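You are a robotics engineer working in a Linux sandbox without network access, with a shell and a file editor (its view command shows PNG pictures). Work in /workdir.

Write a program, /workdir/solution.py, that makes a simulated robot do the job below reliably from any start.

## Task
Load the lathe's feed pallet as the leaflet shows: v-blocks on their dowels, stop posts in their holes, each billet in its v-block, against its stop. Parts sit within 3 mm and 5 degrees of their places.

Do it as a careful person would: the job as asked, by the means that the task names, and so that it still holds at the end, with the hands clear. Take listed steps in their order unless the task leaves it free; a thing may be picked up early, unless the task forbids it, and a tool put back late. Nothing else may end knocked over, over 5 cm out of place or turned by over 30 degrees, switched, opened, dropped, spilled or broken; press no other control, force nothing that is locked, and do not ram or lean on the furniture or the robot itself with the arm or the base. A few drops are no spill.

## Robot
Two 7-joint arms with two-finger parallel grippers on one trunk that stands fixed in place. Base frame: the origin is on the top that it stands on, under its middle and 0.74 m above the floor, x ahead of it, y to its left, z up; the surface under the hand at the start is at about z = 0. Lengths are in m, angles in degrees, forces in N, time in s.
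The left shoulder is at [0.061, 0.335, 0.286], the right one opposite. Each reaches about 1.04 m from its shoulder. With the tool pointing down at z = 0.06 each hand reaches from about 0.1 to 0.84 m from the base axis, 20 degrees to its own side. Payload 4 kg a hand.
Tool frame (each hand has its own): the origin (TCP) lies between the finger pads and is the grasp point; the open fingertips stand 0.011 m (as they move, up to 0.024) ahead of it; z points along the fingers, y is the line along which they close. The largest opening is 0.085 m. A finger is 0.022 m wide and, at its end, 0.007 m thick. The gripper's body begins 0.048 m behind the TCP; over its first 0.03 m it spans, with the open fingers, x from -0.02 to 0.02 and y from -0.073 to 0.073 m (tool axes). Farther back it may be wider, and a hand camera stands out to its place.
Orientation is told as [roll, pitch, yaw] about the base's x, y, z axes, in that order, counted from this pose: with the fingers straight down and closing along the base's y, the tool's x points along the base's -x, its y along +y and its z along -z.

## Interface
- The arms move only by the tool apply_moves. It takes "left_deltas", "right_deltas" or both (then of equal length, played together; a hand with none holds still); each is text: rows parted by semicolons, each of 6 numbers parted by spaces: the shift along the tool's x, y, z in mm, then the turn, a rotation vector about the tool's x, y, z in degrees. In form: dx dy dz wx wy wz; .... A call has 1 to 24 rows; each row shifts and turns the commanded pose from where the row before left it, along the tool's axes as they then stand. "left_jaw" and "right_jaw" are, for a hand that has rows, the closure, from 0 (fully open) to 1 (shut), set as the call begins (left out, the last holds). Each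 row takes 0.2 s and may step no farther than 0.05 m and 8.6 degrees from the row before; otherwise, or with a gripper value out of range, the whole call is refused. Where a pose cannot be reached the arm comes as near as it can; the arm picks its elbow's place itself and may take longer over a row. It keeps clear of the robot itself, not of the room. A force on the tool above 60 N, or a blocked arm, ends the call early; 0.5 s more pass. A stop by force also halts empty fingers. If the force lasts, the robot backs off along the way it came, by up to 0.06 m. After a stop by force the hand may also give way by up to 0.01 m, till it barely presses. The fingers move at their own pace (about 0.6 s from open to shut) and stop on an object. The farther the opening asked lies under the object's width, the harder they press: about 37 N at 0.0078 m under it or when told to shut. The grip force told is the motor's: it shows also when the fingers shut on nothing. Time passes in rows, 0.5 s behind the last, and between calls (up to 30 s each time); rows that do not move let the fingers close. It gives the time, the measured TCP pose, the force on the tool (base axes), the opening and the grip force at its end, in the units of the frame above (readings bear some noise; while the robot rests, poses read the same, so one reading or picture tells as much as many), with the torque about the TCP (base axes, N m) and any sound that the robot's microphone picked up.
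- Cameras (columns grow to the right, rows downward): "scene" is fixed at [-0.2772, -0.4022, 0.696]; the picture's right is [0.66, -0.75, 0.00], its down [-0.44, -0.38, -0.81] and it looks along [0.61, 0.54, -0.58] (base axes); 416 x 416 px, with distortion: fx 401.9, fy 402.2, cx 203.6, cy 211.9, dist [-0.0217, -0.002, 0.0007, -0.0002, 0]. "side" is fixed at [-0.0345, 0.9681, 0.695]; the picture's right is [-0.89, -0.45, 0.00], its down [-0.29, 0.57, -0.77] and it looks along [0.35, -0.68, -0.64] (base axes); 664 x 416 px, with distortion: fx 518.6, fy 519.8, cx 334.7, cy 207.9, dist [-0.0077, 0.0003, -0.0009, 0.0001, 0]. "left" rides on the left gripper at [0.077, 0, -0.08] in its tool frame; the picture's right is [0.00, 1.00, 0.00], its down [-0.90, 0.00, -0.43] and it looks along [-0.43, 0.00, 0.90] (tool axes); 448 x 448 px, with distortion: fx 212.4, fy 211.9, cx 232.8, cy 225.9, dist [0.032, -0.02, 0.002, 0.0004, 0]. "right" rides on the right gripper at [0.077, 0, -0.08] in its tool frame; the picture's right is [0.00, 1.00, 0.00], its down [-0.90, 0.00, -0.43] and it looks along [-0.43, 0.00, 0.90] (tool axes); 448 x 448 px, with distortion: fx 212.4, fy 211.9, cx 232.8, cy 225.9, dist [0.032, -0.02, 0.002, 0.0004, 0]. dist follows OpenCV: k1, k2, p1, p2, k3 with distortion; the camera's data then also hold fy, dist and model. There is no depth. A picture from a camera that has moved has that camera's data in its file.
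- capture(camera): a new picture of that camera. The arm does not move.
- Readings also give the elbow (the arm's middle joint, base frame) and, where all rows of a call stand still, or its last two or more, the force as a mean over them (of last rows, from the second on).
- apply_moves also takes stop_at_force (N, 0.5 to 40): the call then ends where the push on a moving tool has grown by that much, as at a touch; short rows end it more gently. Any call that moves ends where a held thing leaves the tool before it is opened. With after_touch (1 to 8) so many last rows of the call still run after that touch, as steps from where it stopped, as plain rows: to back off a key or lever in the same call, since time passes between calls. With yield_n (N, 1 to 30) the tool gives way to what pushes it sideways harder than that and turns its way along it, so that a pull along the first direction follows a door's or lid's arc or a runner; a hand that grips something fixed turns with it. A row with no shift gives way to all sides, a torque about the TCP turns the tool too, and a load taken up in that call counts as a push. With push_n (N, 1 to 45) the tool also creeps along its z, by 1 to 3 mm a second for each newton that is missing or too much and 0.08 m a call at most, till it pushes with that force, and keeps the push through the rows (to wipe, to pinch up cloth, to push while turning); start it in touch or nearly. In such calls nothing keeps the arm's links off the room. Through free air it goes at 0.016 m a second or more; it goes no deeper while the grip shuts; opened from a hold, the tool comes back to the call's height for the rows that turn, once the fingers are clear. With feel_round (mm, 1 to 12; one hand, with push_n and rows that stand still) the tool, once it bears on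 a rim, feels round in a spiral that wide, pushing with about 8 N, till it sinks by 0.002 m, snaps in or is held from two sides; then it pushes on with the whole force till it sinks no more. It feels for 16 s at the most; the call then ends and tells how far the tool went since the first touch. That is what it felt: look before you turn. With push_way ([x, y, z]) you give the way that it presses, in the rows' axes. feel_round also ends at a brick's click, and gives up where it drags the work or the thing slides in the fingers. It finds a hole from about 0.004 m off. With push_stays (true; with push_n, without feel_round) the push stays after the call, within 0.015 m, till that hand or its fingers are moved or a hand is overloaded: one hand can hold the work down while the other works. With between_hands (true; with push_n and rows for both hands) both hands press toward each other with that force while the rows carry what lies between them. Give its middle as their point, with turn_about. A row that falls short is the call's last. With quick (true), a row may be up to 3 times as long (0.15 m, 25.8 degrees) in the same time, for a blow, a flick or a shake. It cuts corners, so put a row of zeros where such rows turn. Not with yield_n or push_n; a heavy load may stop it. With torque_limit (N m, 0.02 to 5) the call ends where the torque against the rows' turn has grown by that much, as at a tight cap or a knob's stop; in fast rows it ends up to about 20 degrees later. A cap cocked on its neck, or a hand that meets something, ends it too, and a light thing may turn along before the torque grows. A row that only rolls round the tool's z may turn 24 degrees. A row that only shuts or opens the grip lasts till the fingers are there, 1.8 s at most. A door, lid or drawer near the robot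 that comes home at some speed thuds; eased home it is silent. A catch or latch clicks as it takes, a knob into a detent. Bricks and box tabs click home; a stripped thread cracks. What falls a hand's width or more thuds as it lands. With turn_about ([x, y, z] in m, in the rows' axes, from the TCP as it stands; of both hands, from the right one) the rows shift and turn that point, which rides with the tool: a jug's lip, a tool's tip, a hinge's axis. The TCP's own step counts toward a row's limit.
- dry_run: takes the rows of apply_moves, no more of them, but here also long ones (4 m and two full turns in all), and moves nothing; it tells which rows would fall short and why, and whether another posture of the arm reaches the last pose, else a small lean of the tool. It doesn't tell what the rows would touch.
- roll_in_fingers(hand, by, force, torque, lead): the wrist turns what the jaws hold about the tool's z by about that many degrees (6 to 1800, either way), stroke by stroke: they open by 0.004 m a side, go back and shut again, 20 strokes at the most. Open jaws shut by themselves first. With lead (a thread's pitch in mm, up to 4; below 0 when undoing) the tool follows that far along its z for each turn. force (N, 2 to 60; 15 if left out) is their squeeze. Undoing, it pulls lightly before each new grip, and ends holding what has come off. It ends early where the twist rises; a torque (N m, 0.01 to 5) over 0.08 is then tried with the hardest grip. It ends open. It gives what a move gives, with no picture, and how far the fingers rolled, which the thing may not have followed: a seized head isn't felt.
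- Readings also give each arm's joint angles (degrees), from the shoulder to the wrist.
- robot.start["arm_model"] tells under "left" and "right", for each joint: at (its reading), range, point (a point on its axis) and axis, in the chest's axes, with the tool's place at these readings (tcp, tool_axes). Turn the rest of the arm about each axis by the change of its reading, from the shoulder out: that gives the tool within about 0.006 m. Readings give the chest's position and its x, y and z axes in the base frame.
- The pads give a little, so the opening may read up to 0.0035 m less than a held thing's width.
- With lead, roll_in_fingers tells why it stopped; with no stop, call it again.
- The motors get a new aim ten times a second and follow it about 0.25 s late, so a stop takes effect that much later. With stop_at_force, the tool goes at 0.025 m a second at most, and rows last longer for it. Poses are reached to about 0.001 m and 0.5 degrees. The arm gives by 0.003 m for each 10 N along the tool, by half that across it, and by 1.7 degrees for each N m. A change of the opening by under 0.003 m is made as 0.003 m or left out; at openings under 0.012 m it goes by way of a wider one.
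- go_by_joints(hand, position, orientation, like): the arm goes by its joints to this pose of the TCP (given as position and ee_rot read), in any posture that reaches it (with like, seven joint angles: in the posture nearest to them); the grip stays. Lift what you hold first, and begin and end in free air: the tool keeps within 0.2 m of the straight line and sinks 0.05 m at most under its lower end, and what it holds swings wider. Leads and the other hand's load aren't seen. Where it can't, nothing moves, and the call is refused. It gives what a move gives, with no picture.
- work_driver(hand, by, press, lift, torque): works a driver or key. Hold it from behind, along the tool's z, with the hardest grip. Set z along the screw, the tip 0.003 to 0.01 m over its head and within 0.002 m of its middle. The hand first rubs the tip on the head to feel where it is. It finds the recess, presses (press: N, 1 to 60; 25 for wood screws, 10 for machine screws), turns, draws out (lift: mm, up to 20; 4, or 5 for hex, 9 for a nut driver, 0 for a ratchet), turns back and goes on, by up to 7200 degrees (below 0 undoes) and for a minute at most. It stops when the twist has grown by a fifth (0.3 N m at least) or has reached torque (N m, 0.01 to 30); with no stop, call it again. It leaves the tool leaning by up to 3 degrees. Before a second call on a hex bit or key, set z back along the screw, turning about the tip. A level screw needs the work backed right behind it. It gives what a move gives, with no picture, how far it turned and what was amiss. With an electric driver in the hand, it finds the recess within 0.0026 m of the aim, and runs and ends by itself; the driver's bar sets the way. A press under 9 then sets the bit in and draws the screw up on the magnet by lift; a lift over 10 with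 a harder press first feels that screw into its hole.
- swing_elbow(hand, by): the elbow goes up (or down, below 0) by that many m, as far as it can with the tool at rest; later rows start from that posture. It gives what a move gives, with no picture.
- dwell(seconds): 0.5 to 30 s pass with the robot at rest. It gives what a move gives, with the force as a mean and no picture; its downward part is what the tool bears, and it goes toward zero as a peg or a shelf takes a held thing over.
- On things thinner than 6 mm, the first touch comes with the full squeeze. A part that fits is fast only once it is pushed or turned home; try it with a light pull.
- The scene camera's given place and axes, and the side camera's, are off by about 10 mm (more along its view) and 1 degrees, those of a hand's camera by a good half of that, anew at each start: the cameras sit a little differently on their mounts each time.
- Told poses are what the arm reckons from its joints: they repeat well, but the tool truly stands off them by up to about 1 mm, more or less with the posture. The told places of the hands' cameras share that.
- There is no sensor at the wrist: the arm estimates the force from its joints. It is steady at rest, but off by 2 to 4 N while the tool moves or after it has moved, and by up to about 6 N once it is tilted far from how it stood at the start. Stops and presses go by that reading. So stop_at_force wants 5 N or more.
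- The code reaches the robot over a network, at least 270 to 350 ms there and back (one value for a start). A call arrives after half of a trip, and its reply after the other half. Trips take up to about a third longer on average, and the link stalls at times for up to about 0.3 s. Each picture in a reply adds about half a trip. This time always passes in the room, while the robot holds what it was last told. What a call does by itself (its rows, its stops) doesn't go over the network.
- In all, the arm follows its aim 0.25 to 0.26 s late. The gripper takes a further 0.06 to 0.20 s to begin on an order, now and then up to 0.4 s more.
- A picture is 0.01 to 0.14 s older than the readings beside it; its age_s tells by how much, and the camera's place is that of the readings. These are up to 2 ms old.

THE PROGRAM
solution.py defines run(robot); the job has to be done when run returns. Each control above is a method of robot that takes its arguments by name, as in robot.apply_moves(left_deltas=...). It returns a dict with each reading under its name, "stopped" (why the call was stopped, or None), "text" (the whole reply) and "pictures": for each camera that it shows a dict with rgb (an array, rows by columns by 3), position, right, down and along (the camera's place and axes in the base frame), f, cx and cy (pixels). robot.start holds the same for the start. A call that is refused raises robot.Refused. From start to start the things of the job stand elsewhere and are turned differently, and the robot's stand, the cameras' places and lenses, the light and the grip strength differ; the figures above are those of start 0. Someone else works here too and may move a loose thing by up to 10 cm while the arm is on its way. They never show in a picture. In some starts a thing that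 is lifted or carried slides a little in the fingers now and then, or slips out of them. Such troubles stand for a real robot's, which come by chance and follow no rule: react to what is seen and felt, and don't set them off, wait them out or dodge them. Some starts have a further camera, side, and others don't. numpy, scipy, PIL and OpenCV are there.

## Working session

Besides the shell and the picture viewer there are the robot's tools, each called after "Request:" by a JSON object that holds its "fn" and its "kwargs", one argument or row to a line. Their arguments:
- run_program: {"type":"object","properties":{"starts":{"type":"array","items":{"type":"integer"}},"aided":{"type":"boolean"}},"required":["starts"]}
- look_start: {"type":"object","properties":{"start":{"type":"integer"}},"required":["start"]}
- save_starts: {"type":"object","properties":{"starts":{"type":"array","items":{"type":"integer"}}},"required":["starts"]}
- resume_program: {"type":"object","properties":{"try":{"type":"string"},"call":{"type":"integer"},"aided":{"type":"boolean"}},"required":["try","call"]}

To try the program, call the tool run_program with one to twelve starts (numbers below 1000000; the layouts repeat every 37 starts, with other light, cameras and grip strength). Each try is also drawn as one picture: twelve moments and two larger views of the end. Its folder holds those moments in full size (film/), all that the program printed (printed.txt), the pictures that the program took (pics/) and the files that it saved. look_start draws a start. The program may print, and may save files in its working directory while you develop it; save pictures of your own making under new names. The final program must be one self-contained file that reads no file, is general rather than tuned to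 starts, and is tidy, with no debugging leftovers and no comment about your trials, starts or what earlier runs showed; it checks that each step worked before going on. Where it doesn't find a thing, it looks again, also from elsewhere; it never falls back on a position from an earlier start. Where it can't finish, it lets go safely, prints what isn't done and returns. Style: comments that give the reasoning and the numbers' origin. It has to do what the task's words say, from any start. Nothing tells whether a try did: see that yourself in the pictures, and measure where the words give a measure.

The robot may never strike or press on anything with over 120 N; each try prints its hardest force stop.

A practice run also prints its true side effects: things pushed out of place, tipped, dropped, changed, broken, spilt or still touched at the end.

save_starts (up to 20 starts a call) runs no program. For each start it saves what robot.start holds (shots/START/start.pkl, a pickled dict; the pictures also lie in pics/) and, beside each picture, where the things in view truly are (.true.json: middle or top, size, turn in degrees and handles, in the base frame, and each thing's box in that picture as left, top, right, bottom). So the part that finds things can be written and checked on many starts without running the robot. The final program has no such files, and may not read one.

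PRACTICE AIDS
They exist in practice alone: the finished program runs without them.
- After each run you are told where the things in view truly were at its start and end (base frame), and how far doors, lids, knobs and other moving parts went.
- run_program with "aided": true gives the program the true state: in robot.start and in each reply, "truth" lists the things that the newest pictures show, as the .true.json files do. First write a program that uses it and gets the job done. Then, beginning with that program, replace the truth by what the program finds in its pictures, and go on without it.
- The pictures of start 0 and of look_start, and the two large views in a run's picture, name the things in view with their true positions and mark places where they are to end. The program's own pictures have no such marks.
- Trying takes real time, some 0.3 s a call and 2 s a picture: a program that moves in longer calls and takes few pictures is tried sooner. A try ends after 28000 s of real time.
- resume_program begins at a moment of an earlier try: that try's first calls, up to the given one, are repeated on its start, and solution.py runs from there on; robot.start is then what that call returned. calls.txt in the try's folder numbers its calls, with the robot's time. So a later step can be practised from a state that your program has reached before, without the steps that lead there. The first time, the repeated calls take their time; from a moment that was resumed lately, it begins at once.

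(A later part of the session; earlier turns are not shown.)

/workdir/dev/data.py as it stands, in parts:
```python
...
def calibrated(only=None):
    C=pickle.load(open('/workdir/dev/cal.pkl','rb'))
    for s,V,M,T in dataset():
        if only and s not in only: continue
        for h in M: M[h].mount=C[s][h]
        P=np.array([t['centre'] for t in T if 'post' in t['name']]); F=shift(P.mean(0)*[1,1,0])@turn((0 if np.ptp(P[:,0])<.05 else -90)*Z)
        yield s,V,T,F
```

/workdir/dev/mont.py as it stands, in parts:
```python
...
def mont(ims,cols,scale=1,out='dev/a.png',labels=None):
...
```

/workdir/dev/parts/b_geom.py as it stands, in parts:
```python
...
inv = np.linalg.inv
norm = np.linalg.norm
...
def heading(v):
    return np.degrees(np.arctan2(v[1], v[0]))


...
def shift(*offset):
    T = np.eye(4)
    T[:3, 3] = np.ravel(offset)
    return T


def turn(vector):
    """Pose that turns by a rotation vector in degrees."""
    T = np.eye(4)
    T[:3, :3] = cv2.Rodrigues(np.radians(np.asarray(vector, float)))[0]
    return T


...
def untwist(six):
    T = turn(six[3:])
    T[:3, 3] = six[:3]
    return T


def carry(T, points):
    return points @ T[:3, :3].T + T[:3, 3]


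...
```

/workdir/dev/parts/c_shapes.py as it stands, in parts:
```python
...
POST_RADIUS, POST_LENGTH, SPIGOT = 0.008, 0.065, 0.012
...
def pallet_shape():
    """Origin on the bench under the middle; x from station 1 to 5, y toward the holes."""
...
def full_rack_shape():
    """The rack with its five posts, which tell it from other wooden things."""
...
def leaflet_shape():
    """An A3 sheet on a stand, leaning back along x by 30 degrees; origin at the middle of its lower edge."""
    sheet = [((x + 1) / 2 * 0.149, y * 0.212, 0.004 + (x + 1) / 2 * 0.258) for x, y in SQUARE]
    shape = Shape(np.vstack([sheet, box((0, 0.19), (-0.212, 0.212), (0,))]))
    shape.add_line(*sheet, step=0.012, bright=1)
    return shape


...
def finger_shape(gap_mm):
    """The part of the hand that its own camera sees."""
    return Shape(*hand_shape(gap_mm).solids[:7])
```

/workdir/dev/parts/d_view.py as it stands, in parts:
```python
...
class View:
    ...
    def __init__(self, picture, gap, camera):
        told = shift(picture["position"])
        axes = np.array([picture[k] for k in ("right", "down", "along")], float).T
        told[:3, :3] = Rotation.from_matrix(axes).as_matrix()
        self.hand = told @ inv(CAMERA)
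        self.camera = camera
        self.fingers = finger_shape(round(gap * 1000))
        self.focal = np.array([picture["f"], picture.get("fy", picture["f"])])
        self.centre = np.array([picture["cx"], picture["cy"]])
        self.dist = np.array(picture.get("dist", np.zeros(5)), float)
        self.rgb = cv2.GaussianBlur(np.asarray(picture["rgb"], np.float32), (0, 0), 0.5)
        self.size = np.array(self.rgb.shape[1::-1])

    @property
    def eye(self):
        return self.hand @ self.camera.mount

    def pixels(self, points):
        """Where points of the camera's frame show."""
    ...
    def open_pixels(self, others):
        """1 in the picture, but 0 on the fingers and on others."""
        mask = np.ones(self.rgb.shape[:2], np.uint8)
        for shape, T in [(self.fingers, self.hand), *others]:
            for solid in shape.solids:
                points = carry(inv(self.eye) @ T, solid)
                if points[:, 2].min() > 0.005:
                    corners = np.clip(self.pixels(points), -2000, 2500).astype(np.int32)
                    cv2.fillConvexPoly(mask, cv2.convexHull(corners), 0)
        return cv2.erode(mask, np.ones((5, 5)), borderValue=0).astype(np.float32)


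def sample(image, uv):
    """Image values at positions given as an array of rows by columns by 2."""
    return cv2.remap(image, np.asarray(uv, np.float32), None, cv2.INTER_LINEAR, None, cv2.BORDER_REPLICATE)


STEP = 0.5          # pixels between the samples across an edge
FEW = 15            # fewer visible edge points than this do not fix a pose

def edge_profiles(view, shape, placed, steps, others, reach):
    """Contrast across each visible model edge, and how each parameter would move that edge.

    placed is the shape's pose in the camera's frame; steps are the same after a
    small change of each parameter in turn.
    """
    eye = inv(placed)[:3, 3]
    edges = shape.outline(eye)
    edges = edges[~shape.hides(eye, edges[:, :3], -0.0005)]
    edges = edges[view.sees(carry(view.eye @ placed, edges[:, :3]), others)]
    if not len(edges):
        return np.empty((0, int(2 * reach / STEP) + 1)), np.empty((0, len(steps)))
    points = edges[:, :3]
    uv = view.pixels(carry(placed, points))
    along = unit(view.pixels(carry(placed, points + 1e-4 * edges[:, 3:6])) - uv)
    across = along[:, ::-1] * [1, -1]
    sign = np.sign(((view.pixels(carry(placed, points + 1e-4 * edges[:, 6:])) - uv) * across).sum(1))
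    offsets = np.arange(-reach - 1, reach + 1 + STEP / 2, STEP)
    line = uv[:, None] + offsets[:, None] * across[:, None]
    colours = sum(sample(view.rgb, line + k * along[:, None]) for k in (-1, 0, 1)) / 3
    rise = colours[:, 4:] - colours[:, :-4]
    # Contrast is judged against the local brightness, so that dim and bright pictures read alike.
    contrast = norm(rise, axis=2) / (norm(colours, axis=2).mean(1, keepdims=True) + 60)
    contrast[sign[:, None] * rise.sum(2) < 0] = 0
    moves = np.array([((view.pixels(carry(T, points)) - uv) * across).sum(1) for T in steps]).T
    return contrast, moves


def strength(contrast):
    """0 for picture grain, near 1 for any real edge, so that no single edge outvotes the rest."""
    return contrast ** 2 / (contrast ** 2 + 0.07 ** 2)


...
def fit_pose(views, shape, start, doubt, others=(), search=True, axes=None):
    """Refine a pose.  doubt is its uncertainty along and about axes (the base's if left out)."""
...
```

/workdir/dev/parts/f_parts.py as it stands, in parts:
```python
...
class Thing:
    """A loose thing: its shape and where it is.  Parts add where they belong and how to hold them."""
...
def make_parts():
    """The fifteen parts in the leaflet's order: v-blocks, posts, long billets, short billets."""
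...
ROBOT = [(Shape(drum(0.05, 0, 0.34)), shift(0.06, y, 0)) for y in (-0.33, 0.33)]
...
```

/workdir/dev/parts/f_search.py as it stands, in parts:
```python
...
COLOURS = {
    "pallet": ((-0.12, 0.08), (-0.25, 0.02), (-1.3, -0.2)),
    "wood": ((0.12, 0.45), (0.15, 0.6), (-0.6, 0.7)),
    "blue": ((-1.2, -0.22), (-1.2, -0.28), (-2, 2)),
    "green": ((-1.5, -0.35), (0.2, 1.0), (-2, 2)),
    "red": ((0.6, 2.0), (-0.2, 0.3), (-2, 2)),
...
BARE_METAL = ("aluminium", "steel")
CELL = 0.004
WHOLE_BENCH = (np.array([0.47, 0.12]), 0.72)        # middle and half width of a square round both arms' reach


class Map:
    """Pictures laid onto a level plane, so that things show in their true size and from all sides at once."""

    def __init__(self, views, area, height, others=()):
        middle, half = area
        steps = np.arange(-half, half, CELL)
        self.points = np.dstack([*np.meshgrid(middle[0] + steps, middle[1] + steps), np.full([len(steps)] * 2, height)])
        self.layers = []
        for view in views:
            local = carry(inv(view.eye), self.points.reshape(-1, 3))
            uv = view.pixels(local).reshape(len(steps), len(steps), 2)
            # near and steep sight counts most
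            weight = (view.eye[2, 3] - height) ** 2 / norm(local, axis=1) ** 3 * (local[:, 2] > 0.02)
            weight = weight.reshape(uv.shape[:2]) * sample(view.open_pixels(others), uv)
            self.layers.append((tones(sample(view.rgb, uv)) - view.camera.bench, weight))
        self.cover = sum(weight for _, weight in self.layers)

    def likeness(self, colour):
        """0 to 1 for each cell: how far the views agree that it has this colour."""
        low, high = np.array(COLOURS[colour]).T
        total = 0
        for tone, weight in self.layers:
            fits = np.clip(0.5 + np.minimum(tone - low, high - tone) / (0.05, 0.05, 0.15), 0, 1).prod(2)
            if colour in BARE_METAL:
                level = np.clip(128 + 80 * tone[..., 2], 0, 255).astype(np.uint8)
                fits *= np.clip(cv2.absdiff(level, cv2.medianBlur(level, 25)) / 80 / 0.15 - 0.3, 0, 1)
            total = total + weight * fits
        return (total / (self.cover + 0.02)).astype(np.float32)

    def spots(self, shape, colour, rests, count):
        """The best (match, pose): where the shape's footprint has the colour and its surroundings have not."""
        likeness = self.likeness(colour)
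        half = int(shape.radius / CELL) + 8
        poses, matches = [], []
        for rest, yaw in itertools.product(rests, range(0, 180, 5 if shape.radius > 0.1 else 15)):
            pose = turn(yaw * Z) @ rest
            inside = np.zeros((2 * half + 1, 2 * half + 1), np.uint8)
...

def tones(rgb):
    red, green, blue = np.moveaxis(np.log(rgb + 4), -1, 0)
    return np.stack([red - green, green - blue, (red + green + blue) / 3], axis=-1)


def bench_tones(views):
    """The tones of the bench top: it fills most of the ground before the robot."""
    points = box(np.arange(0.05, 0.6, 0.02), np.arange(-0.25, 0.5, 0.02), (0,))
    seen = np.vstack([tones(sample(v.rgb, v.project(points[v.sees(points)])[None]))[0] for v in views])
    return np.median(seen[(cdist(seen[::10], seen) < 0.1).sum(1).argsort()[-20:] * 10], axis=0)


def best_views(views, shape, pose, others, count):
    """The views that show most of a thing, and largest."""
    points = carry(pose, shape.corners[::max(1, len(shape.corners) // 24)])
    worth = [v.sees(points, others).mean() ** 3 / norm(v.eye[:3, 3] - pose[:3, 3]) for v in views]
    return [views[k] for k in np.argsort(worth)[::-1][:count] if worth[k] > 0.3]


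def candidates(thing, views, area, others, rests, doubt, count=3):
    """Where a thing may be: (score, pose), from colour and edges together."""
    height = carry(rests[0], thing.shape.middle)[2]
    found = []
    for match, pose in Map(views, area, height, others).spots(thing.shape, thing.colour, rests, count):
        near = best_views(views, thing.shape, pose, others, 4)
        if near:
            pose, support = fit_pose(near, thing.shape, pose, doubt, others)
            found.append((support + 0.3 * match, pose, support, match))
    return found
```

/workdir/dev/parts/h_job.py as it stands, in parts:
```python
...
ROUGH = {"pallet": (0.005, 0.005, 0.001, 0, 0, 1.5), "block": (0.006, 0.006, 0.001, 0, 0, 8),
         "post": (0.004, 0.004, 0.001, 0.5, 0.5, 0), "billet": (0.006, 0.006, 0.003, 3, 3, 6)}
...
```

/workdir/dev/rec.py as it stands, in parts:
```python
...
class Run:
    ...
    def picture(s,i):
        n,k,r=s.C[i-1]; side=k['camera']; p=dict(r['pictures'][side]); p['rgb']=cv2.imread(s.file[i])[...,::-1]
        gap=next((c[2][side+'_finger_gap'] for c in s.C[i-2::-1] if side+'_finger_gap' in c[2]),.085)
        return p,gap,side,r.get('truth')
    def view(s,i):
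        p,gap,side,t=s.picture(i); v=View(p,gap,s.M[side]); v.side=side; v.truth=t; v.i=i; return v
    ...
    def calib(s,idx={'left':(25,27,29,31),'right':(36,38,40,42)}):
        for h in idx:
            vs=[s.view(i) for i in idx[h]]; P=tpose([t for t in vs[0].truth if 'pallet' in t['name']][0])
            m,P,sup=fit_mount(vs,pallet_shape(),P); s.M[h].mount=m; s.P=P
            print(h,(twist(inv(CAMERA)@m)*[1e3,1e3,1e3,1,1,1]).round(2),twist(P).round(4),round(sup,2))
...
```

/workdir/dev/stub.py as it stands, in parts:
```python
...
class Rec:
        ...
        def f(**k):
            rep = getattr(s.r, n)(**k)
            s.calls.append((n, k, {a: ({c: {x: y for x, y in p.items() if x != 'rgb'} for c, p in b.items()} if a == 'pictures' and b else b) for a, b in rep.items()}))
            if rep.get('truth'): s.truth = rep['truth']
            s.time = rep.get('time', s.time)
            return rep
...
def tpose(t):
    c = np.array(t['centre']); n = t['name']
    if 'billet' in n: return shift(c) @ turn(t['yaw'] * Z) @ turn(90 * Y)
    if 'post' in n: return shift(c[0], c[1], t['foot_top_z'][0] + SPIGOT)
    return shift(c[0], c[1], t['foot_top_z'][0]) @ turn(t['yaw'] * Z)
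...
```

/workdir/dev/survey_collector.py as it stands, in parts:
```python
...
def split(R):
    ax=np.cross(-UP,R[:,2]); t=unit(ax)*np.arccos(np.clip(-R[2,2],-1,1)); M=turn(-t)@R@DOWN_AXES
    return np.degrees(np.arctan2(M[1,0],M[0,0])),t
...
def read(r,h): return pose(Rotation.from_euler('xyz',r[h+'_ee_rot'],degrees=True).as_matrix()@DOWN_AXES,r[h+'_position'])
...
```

View /workdir/dev/a.png

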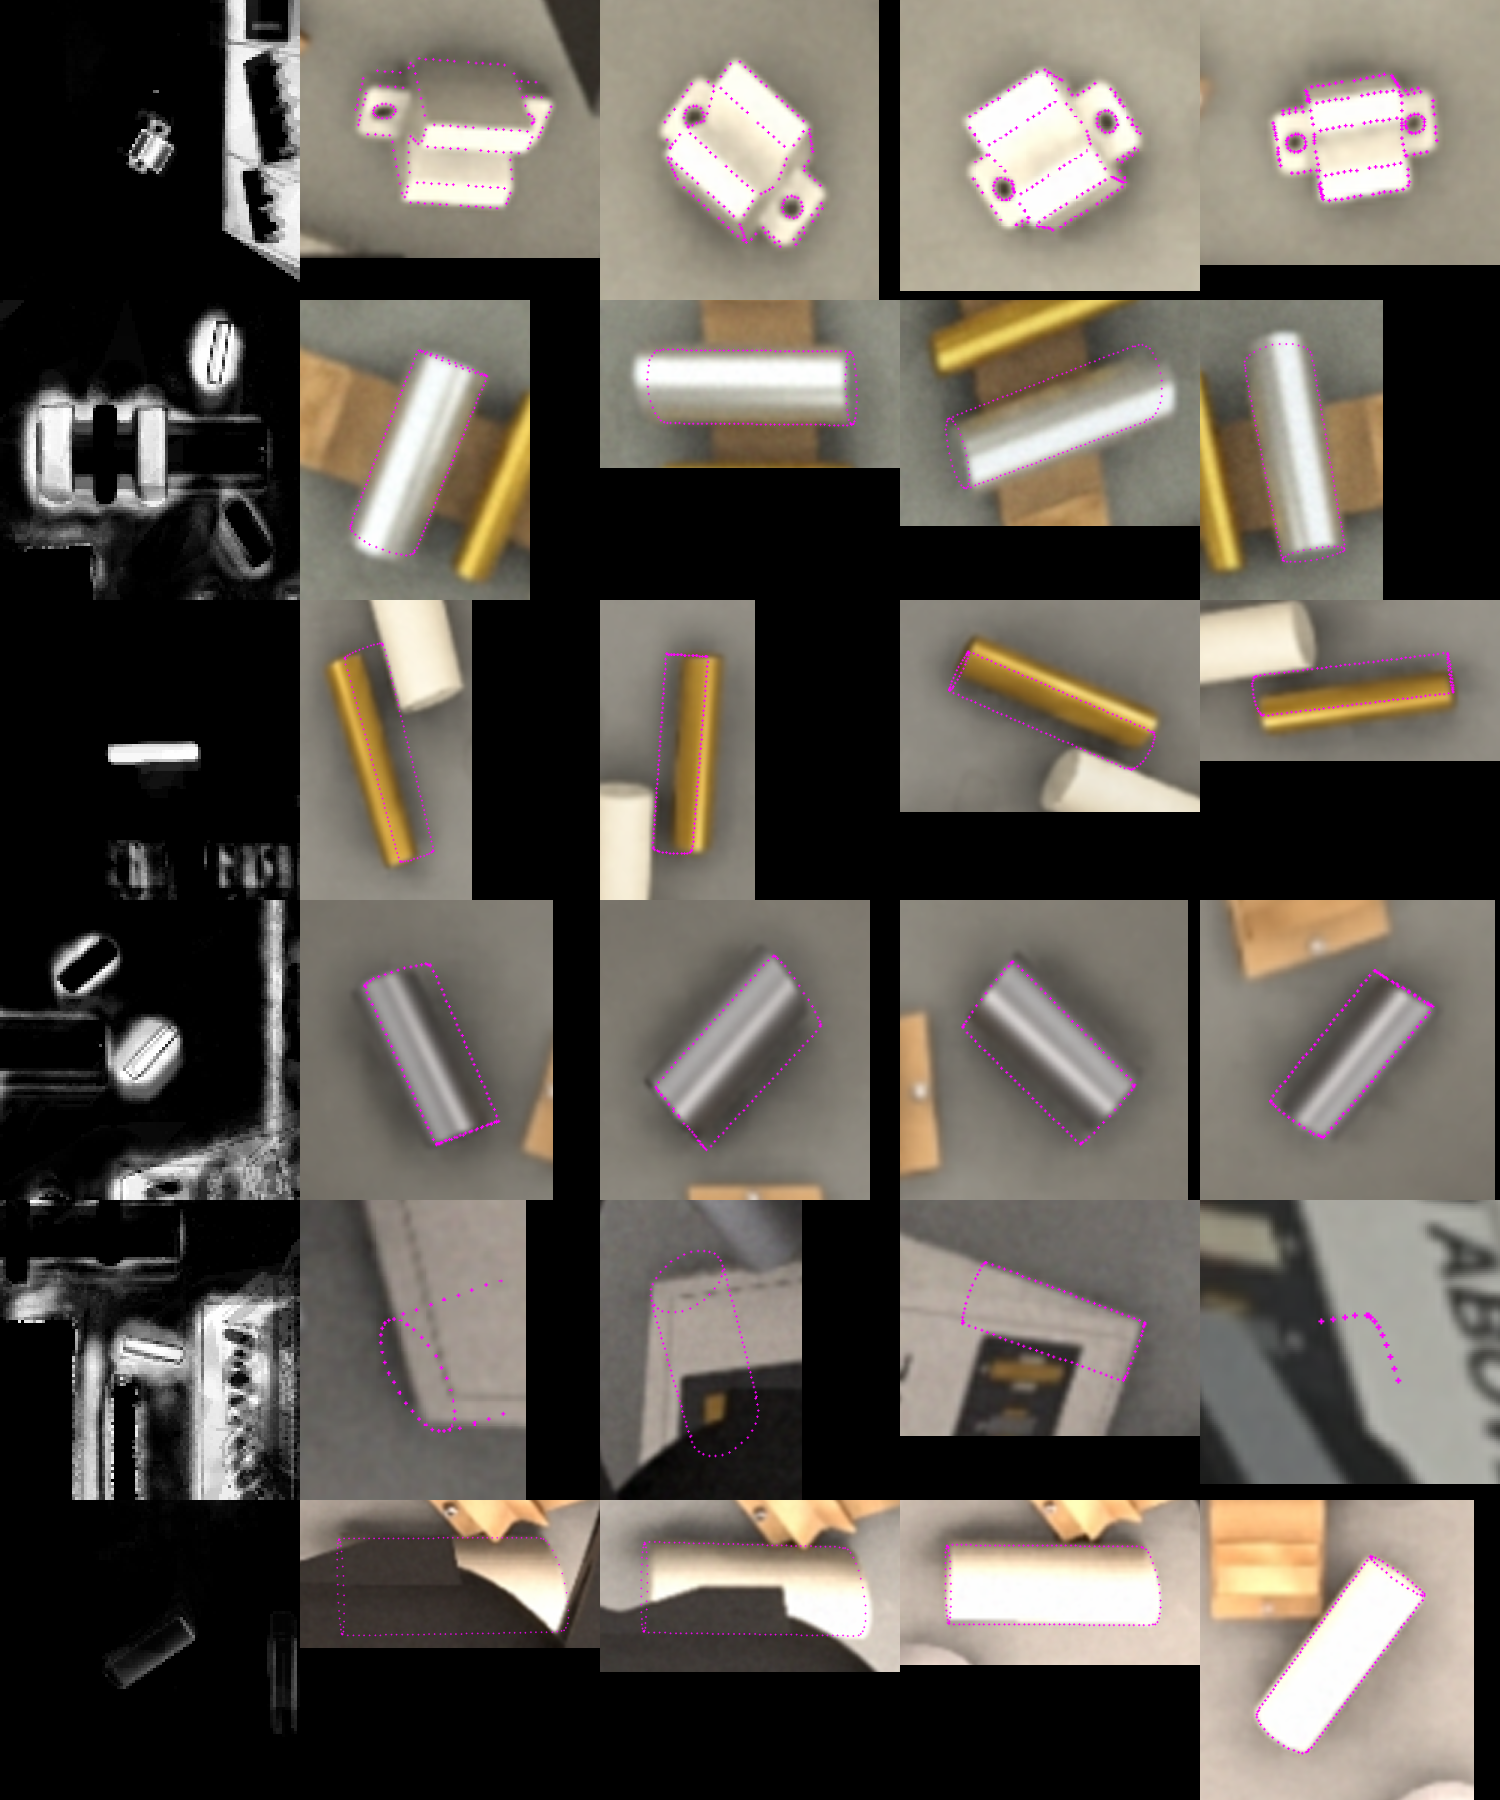

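```bash
cd /workdir && python3 - <<'EOF'
p='/workdir/dev/parts/d_view.py'; s=open(p).read()
s=s.replace('''        self.size = np.array(self.rgb.shape[1::-1])
''','''        # The gripper's body fills the picture from 36 degrees under its middle on.
        self.size = np.array([self.rgb.shape[1], min(self.rgb.shape[0], int(picture["cy"] + 0.73 * picture["f"]))])
''')
s=s.replace('''        mask = np.ones(self.rgb.shape[:2], np.uint8)''','''        mask = np.ones(self.size[::-1], np.uint8)''')
s=s.replace('''    offsets = np.arange(-reach - 1, reach + 1 + STEP / 2, STEP)''','''    offsets = np.arange(-reach - 3.5, reach + 3.5 + STEP / 2, STEP)''')
s=s.replace('''    rise = colours[:, 4:] - colours[:, :-4]
''','''    # The rise over 2 pixels, less its share of the rise over 7: shadows and highlights, being soft, drop out.
    rise = colours[:, 9:-5] - colours[:, 5:-9] - SOFT * (colours[:, 14:] - colours[:, :-14])
''')
s=s.replace('contrast ** 2 + 0.07 ** 2','contrast ** 2 + GRAIN ** 2').replace('FEW = 15 ','SOFT, GRAIN = 2 / 7, 0.04\nFEW = 15 ')
open(p,'w').write(s)
p='/workdir/dev/parts/c_shapes.py'; s=open(p).read()
s=s.replace('solids[:7]','solids[:6]')
open(p,'w').write(s)
EOF
cat > dev/t_fit2.py <<'EOF'
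exec(open('/workdir/dev/data.py').read()); exec(open('/workdir/dev/rec.py').read())
SH={p.name:p for p in make_parts()}; SH['stop post']=SH['stop post 1']; SH['pallet plate']=Thing('pallet','pallet',pallet_shape())
def tp(t): return shift(t['centre'])@shift(0,0,SPIGOT-POST_LENGTH/2) if 'post' in t['name'] else tpose(t)
cases=[]
R=Run('009'); R.calib()
for i in R.caps[14::3]:
    v=R.view(i); pt=carry(v.hand,np.array([0,0,.03]))
    for t in v.truth:
        if norm(np.array(t['centre'])-pt)<.11 and 'block' not in t['name']: cases.append(('near',[v],t,v.truth))
for s,V,T,F in calibrated([0,13,17,28,26,30,24]):
    for t in T:
        if 'billet' in t['name'] and (t['tilt']<3 or t['tilt']>25):
            vs=best_views(V,SH[t['name']].shape,tp(t),[],3)
            for v in vs: v.rgb=v.rgb.astype(np.float32)
            cases.append(('far',vs,t,T))
print(len(cases))
for SOFT,GRAIN in ((0,.07),(2/7,.04),(2/7,.025),(.2,.035),(.35,.025)):
    rng=np.random.default_rng(1); res={}
    for tag,vs,t,T in cases:
        th=SH[t['name']]; P=tp(t); others=[(SH[o['name']].shape,tp(o)) for o in T if o is not t]
        P0,s0=fit_pose(vs,th.shape,P,(.001,.001,.001,1,1,1),others,search=False)
        if s0==0: continue
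        d=np.array(ROUGH[th.kind]); F=shift(carry(P,th.shape.middle))
        P1,s=fit_pose(vs,th.shape,F@untwist(d*rng.normal(size=6))@inv(F)@P,d,others)
        sf=fit_pose(vs,th.shape,F@untwist([.02,.02,0,0,0,25])@inv(F)@P,d/2,others)[1]
        res.setdefault((tag,t['name'][:6]),[]).append((norm(carry(P1,th.shape.middle)-carry(P,th.shape.middle))*1e3,s0,sf))
    print('%.2f'%SOFT,GRAIN,' '.join('%s-%s %d/%d s%.2f f%.2f;'%(k[0][0],k[1][:4],(np.array(r)[:,0]>4).sum(),len(r),*np.median(r,0)[1:]) for k,r in sorted(res.items())),flush=True)
EOF
timeout 570 python3 dev/t_fit2.py
```

```text
left [-0.99 -2.61 -3.67 -0.32 -0.45 -0.09] [ 3.07000e-01  6.26000e-02 -0.00000e+00  0.00000e+00  0.00000e+00
 -8.97955e+01] 0.82
right [ 6.43 -2.4   1.83  0.63 -0.16 -0.32] [ 3.07100e-01  6.39000e-02  0.00000e+00 -0.00000e+00 -0.00000e+00
 -9.02594e+01] 0.83
82
0.00 0.07 f-alum 3/6 s0.49 f0.22; f-bras 4/6 s0.45 f0.28; f-copp 0/7 s0.70 f0.22; f-nylo 1/5 s0.88 f0.23; f-stee 4/5 s0.47 f0.25; n-alum 0/3 s0.59 f0.11; n-bras 0/1 s0.68 f0.11; n-copp 0/2 s0.74 f0.14; n-nylo 1/4 s0.78 f0.13; n-pall 0/7 s0.83 f0.04; n-stee 0/3 s0.65 f0.15; n-stop 1/32 s0.60 f0.12;
0.29 0.04 f-alum 3/6 s0.61 f0.33; f-bras 1/6 s0.76 f0.38; f-copp 0/7 s0.77 f0.28; f-nylo 1/5 s0.89 f0.36; f-stee 1/5 s0.59 f0.32; n-alum 0/3 s0.61 f0.09; n-bras 0/1 s0.59 f0.12; n-copp 0/2 s0.76 f0.09; n-nylo 0/4 s0.71 f0.16; n-pall 0/7 s0.67 f0.05; n-stee 0/3 s0.63 f0.11; n-stop 1/32 s0.66 f0.14;
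0.29 0.025 f-alum 2/6 s0.70 f0.42; f-bras 1/6 s0.82 f0.46; f-copp 0/7 s0.84 f0.37; f-nylo 1/5 s0.91 f0.43; f-stee 2/5 s0.65 f0.39; n-alum 0/3 s0.72 f0.14; n-bras 0/1 s0.71 f0.19; n-copp 0/2 s0.84 f0.21; n-nylo 1/4 s0.76 f0.21; n-pall 0/7 s0.71 f0.08; n-stee 0/3 s0.74 f0.17; n-stop 1/32 s0.74 f0.20;
0.20 0.035 f-alum 2/6 s0.64 f0.33; f-bras 1/6 s0.74 f0.40; f-copp 0/7 s0.82 f0.28; f-nylo 1/5 s0.91 f0.36; f-stee 2/5 s0.64 f0.33; n-alum 0/3 s0.67 f0.12; n-bras 0/1 s0.73 f0.13; n-copp 0/2 s0.81 f0.17; n-nylo 0/4 s0.81 f0.18; n-pall 0/7 s0.71 f0.06; n-stee 0/3 s0.73 f0.17; n-stop 1/32 s0.71 f0.16;
0.35 0.025 f-alum 4/6 s0.66 f0.45; f-bras 1/6 s0.81 f0.47; f-copp 0/7 s0.82 f0.41; f-nylo 2/5 s0.91 f0.45; f-stee 1/5 s0.63 f0.40; n-alum 0/3 s0.67 f0.15; n-bras 1/1 s0.64 f0.24; n-copp 0/2 s0.76 f0.22; n-nylo 0/4 s0.76 f0.21; n-pall 0/7 s0.71 f0.08; n-stee 1/3 s0.68 f0.20; n-stop 1/32 s0.72 f0.22;
```

```bash
cd /workdir && python3 - <<'EOF'
p='/workdir/dev/parts/d_view.py'; s=open(p).read()
s=s.replace("SOFT, GRAIN = 2 / 7, 0.04\n","").replace("SOFT * (","0.22 * (").replace("GRAIN ** 2","0.035 ** 2").replace("less its share of the rise over 7: shadows and highlights, being soft, drop out.","less a share of the rise over 7, so that soft shadows and highlights drop out.")
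open(p,'w').write(s)
p='/workdir/dev/parts/f_search.py'; s=open(p).read()
a=s.index('CELL = '); b=s.index('def tones')
s=s[:a]+'''CELL = 0.004


class Map:
    """Pictures laid onto a level plane, so that things show in their true size and from all sides at once.

    An area is a level frame and the half lengths of a rectangle about its origin.
    Each cell tells, from 0 to 1, how far the views agree that it has the thing's colour.
    """

    def __init__(self, thing, views, area, height, others):
        self.shape = thing.shape
        self.frame = area[0] @ shift(-area[1], -area[2], 0)
        xs, ys = np.meshgrid(*(np.arange(0, 2 * half, CELL) for half in area[1:]))
        points = carry(self.frame, np.c_[xs.ravel(), ys.ravel(), np.full(xs.size, height)])
        low, high = np.array(COLOURS[thing.colour]).T
        total, cover = np.zeros(xs.shape), 0.02
        for view in views:
            local = carry(inv(view.eye), points)
            uv = view.pixels(local).reshape(*xs.shape, 2)
            # near and steep sight counts most
            weight = (view.eye[2, 3] - height) ** 2 / norm(local, axis=1) ** 3 * (local[:, 2] > 0.02)
            weight = weight.reshape(xs.shape) * sample(view.open_pixels(others), uv)
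            rgb = sample(view.rgb, uv)
            tone = tones(rgb) - view.camera.bench
            tone[rgb.min(2) > 235] = (0, 0, 0.5)        # where the picture burns out, it is white
            fits = np.clip(0.5 + np.minimum(tone - low, high - tone) / (0.05, 0.05, 0.15), 0, 1).prod(2)
            if thing.colour in BARE_METAL:
                level = np.where(weight > 0, np.clip(128 + 80 * tone[..., 2], 0, 255), 128).astype(np.uint8)
                above = (level.astype(float) - cv2.medianBlur(level, 25)) / 80
                # a shadow is only dark; metal has a highlight within its width
                fits *= np.clip(abs(above) / 0.15 - 0.3, 0, 1) * np.clip(maximum_filter(fits * above, 7) / 0.2, 0, 1)
            total, cover = total + weight * fits, cover + weight
        self.cells = (total / cover).astype(np.float32)

    def stencil(self, pose):
        """Weights that average over the footprint, less the average over a band round it."""
        half = int(self.shape.radius / CELL) + 8
        inside = np.zeros((2 * half + 1, 2 * half + 1), np.uint8)
        for solid in self.shape.solids:
            corners = (solid - self.shape.middle) @ pose[:2, :3].T / CELL + half
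            cv2.fillConvexPoly(inside, cv2.convexHull(np.rint(corners).astype(np.int32)), 1)
        band = cv2.dilate(inside, np.ones((9, 9))) - cv2.dilate(inside, np.ones((3, 3)))
        return inside / inside.sum() - band / band.sum()

    def match(self, pose):
        """Near 1 where the thing, so placed, covers a patch of its colour; 0 on an even ground."""
        pose = inv(self.frame) @ pose
        stencil = self.stencil(pose)
        centre = tuple(carry(pose, self.shape.middle)[:2] / CELL)
        return float((cv2.getRectSubPix(self.cells, stencil.shape, centre) * stencil).sum())

    def spots(self, rest, count):
        """The poses that match best, for a thing that lies as in rest, turned any way."""
        turns = [turn(yaw * Z) @ rest for yaw in np.arange(0, 360, 4 if self.shape.radius > 0.1 else 10)]
        stencils = [self.stencil(pose) for pose in turns[:len(turns) // 2]]
        matches = np.array([cv2.filter2D(self.cells, -1, s, borderType=cv2.BORDER_CONSTANT) for s in stencils])
        best = matches.max(0)
        tops = np.argwhere((best == maximum_filter(best, 9)) & (best > max(0.12, 0.6 * best.max())))
        spots = []
        for row, column in sorted(tops, key=lambda top: -best[tuple(top)])[:count]:
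            pose = turns[matches[:, row, column].argmax()]
            middle = carry(pose, self.shape.middle)
            spots.append(self.frame @ shift(column * CELL - middle[0], row * CELL - middle[1], 0) @ pose)
        return spots


'''+s[b:s.index('def candidates')]+'''def search(thing, views, area, others, rests, doubt, count=3):
    """Where a thing most likely is: (score, pose), by its colour and its edges together."""
    ground = Map(thing, views, area, carry(rests[0], thing.shape.middle)[2], others)
    best = (0, None)
    for rest in rests:
        for spot in ground.spots(rest, count):
            near = best_views(views, thing.shape, spot, others, thing.sights)
            pivot = shift(carry(spot, thing.shape.middle))
            for yaw in thing.mistakes if near else ():
                pose, support = fit_pose(near, thing.shape, pivot @ turn(yaw * Z) @ inv(pivot) @ spot, doubt, others)
                match = ground.match(pose)
                LOG.append((support * match, support, match, pose))
                best = max(best, (support * match, pose), key=lambda found: found[0])
    return best


LOG = []
'''
open(p,'w').write(s)
EOF
cat > dev/t_find.py <<'EOF'
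exec(open('/workdir/dev/data.py').read())
parts={p.name.split()[0]:p for p in make_parts()}
for s,V,T,F in calibrated([int(a) for a in sys.argv[1:]]):
    for h in ('left','right'):
        vs=[v for v in V if v.side==h and v.tag=='survey']; vs[0].camera.bench=bench_tones(vs)
    others=ROBOT+[(pallet_shape(),[tpose(t) for t in T if 'pallet' in t['name']][0]),(full_rack_shape(),F)]
    best=max((fit_pose([v for v in V if v.tag=='survey'],leaflet_shape(),F@shift(.09,y,0),(.015,.02,0,0,0,2),axes=F) for y in np.arange(-.1,.2,.05)),key=lambda f:f[1])
    others.append((leaflet_shape(),best[0])); out='%d leaf %.2f |'%(s,best[1]); t0=time.time()
    for c in 'blue green red yellow copper brass nylon white aluminium steel'.split():
        p=parts[c]; p.colour=c; t=[t for t in T if t['name']==p.name][0]; p.sights=3
        if p.kind=='block': rests=[np.eye(4)]; doubt=(.004,.004,.001,0,0,15); p.mistakes=(0,60,120)
        else: rests=[shift(0,0,p.shape.high[0]+.005)@turn(90*Y)]; doubt=(.004,.004,.005,7,7,4); p.mistakes=(0,)
        LOG.clear(); sc,P=search(p,V,(F@shift(-.125,.025,0),.41,.61),others,rests,doubt)
        err=lambda P:norm(carry(P,p.shape.middle)-t['centre'])*1e3
        if P is None: out+=' %s:NONE'%c[:2]; continue
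        x=max(LOG,key=lambda x:x[0]); dy=abs((heading(P[:3,0 if p.kind=='block' else 2])-t['yaw']+90)%180-90)
        out+=' %s:%02d/%02d'%(c[:2],x[1]*100,x[2]*100)+('(E%.0f)'%err(P) if err(P)>4 else '')+('(Y%.0f)'%dy if dy>4 else '')
        for x in sorted(LOG,key=lambda x:-x[0]):
            if norm(x[3][:3,3]-P[:3,3])>.025:
                o=min(T,key=lambda o:norm(carry(x[3],p.shape.middle)-o['centre'])); do=norm(carry(x[3],p.shape.middle)-o['centre'])
                if x[0]>.6*sc: out+='[%02d/%02d %s]'%(x[1]*100,x[2]*100,o['name'][:3] if do<.04 else x[3][:2,3].round(2))
                break
        others.append((p.shape,P))
    print(out,'%.0fs'%(time.time()-t0),flush=True)
EOF
timeout 560 python3 dev/t_find.py
```

```text
10 leaf 0.65 | bl:73/77 gr:76/80 re:79/71 ye:79/82 co:72/75 br:70/79(E5) ny:95/85 wh:76/76 al:81/58(E5)[70/51 [0.51 0.05]] st:67/47(E248)(Y69) 8s
5 leaf 0.76 | bl:68/73 gr:80/66(E5) re:NONE ye:76/83 co:83/84 br:68/85 ny:86/77 wh:74/57 al:64/51(E9) st:87/74 7s
0 leaf 0.83 | bl:82/80 gr:80/81 re:80/81 ye:81/81 co:78/74 br:69/85(E6) ny:79/74 wh:75/64 al:55/47(E9) st:73/75(E4) 8s
13 leaf 0.75 | bl:68/76 gr:68/74(E5) re:72/81(E5) ye:78/77 co:84/80 br:81/81 ny:91/78 wh:68/58 al:70/61(E5) st:66/68(E5) 8s
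17 leaf 0.80 | bl:77/75 gr:83/84 re:81/77 ye:80/80 co:83/78 br:76/88 ny:86/79 wh:86/57 al:64/52 st:55/60(E9) 8s
23 leaf 0.73 | bl:79/79 gr:76/84 re:81/82 ye:82/75 co:77/72 br:78/88 ny:87/86(E4) wh:79/64 al:69/54[68/44 [0.53 0.12]] st:78/76 9s
24 leaf 0.74 | bl:75/76 gr:75/85 re:75/83 ye:76/82 co:81/86 br:75/79(E5) ny:91/86 wh:81/69 al:63/57(E4) st:81/57[64/54 [0.52 0.1 ]] 8s
26 leaf 0.76 | bl:79/78 gr:71/85 re:76/81 ye:77/84 co:85/82 br:76/87 ny:91/72[75/54 [0.53 0.03]] wh:78/71 al:66/59(E419)(Y90)[69/53 alu] st:65/55(E86)(Y76)[49/49 alu] 8s
28 leaf 0.57 | bl:75/78 gr:76/87 re:80/80 ye:77/79 co:81/47(E7) br:76/67 ny:81/77[77/60 alu] wh:72/64 al:69/56 st:80/52 7s
29 leaf 0.63 | bl:80/81 gr:74/78 re:78/72 ye:80/85 co:75/78 br:68/87 ny:85/83 wh:77/66 al:61/50 st:67/67(E5)(Y5) 7s
30 leaf 0.72 | bl:86/81 gr:79/81 re:85/80 ye:83/80 co:76/83 br:82/86 ny:88/73[82/50 alu] wh:84/69 al:74/44(E6) st:64/74 8s
32 leaf 0.72 | bl:73/75 gr:72/79 re:78/78 ye:76/80 co:82/64 br:78/90 ny:88/78[81/61 alu] wh:72/76 al:72/56(E7) st:76/76 7s
35 leaf 0.70 | bl:83/77 gr:80/82 re:83/80 ye:85/76 co:80/73 br:75/73 ny:90/76 wh:84/67 al:61/52 st:81/70 8s
7 leaf 0.80 | bl:77/76 gr:78/83 re:78/79 ye:75/85 co:77/88 br:74/88 ny:89/82 wh:81/69 al:63/55 st:65/69 9s
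```

```bash
cd /workdir && python3 - <<'EOF'
exec(open('/workdir/dev/data.py').read())
parts={p.name.split()[0]:p for p in make_parts()}; ims=[]
for s,V,T,F in calibrated([26,10]):
    for h in ('left','right'):
        vs=[v for v in V if v.side==h and v.tag=='survey']; vs[0].camera.bench=bench_tones(vs)
    others=ROBOT+[(pallet_shape(),[tpose(t) for t in T if 'pallet' in t['name']][0]),(full_rack_shape(),F)]
    best=max((fit_pose([v for v in V if v.tag=='survey'],leaflet_shape(),F@shift(.09,y,0),(.015,.02,0,0,0,2),axes=F) for y in np.arange(-.1,.2,.05)),key=lambda f:f[1])
    others.append((leaflet_shape(),best[0])); p=parts['steel']; p.colour='steel'
    m=Map(p,V,(F@shift(-.125,.025,0),.41,.61),.02,others); ims.append(cv2.resize(cv2.cvtColor((m.cells*255).astype(np.uint8),cv2.COLOR_GRAY2BGR),None,fx=1.5,fy=1.5))
    for v in (V[1],V[4],V[5],V[7],V[13]): ims.append((v.rgb[...,::-1]*(.4+.6*cv2.copyMakeBorder(v.open_pixels(others),0,448-v.size[1],0,0,0))[...,None]).astype(np.uint8))
mont(ims,6,.7)
EOF
```

```text
(no output)
```

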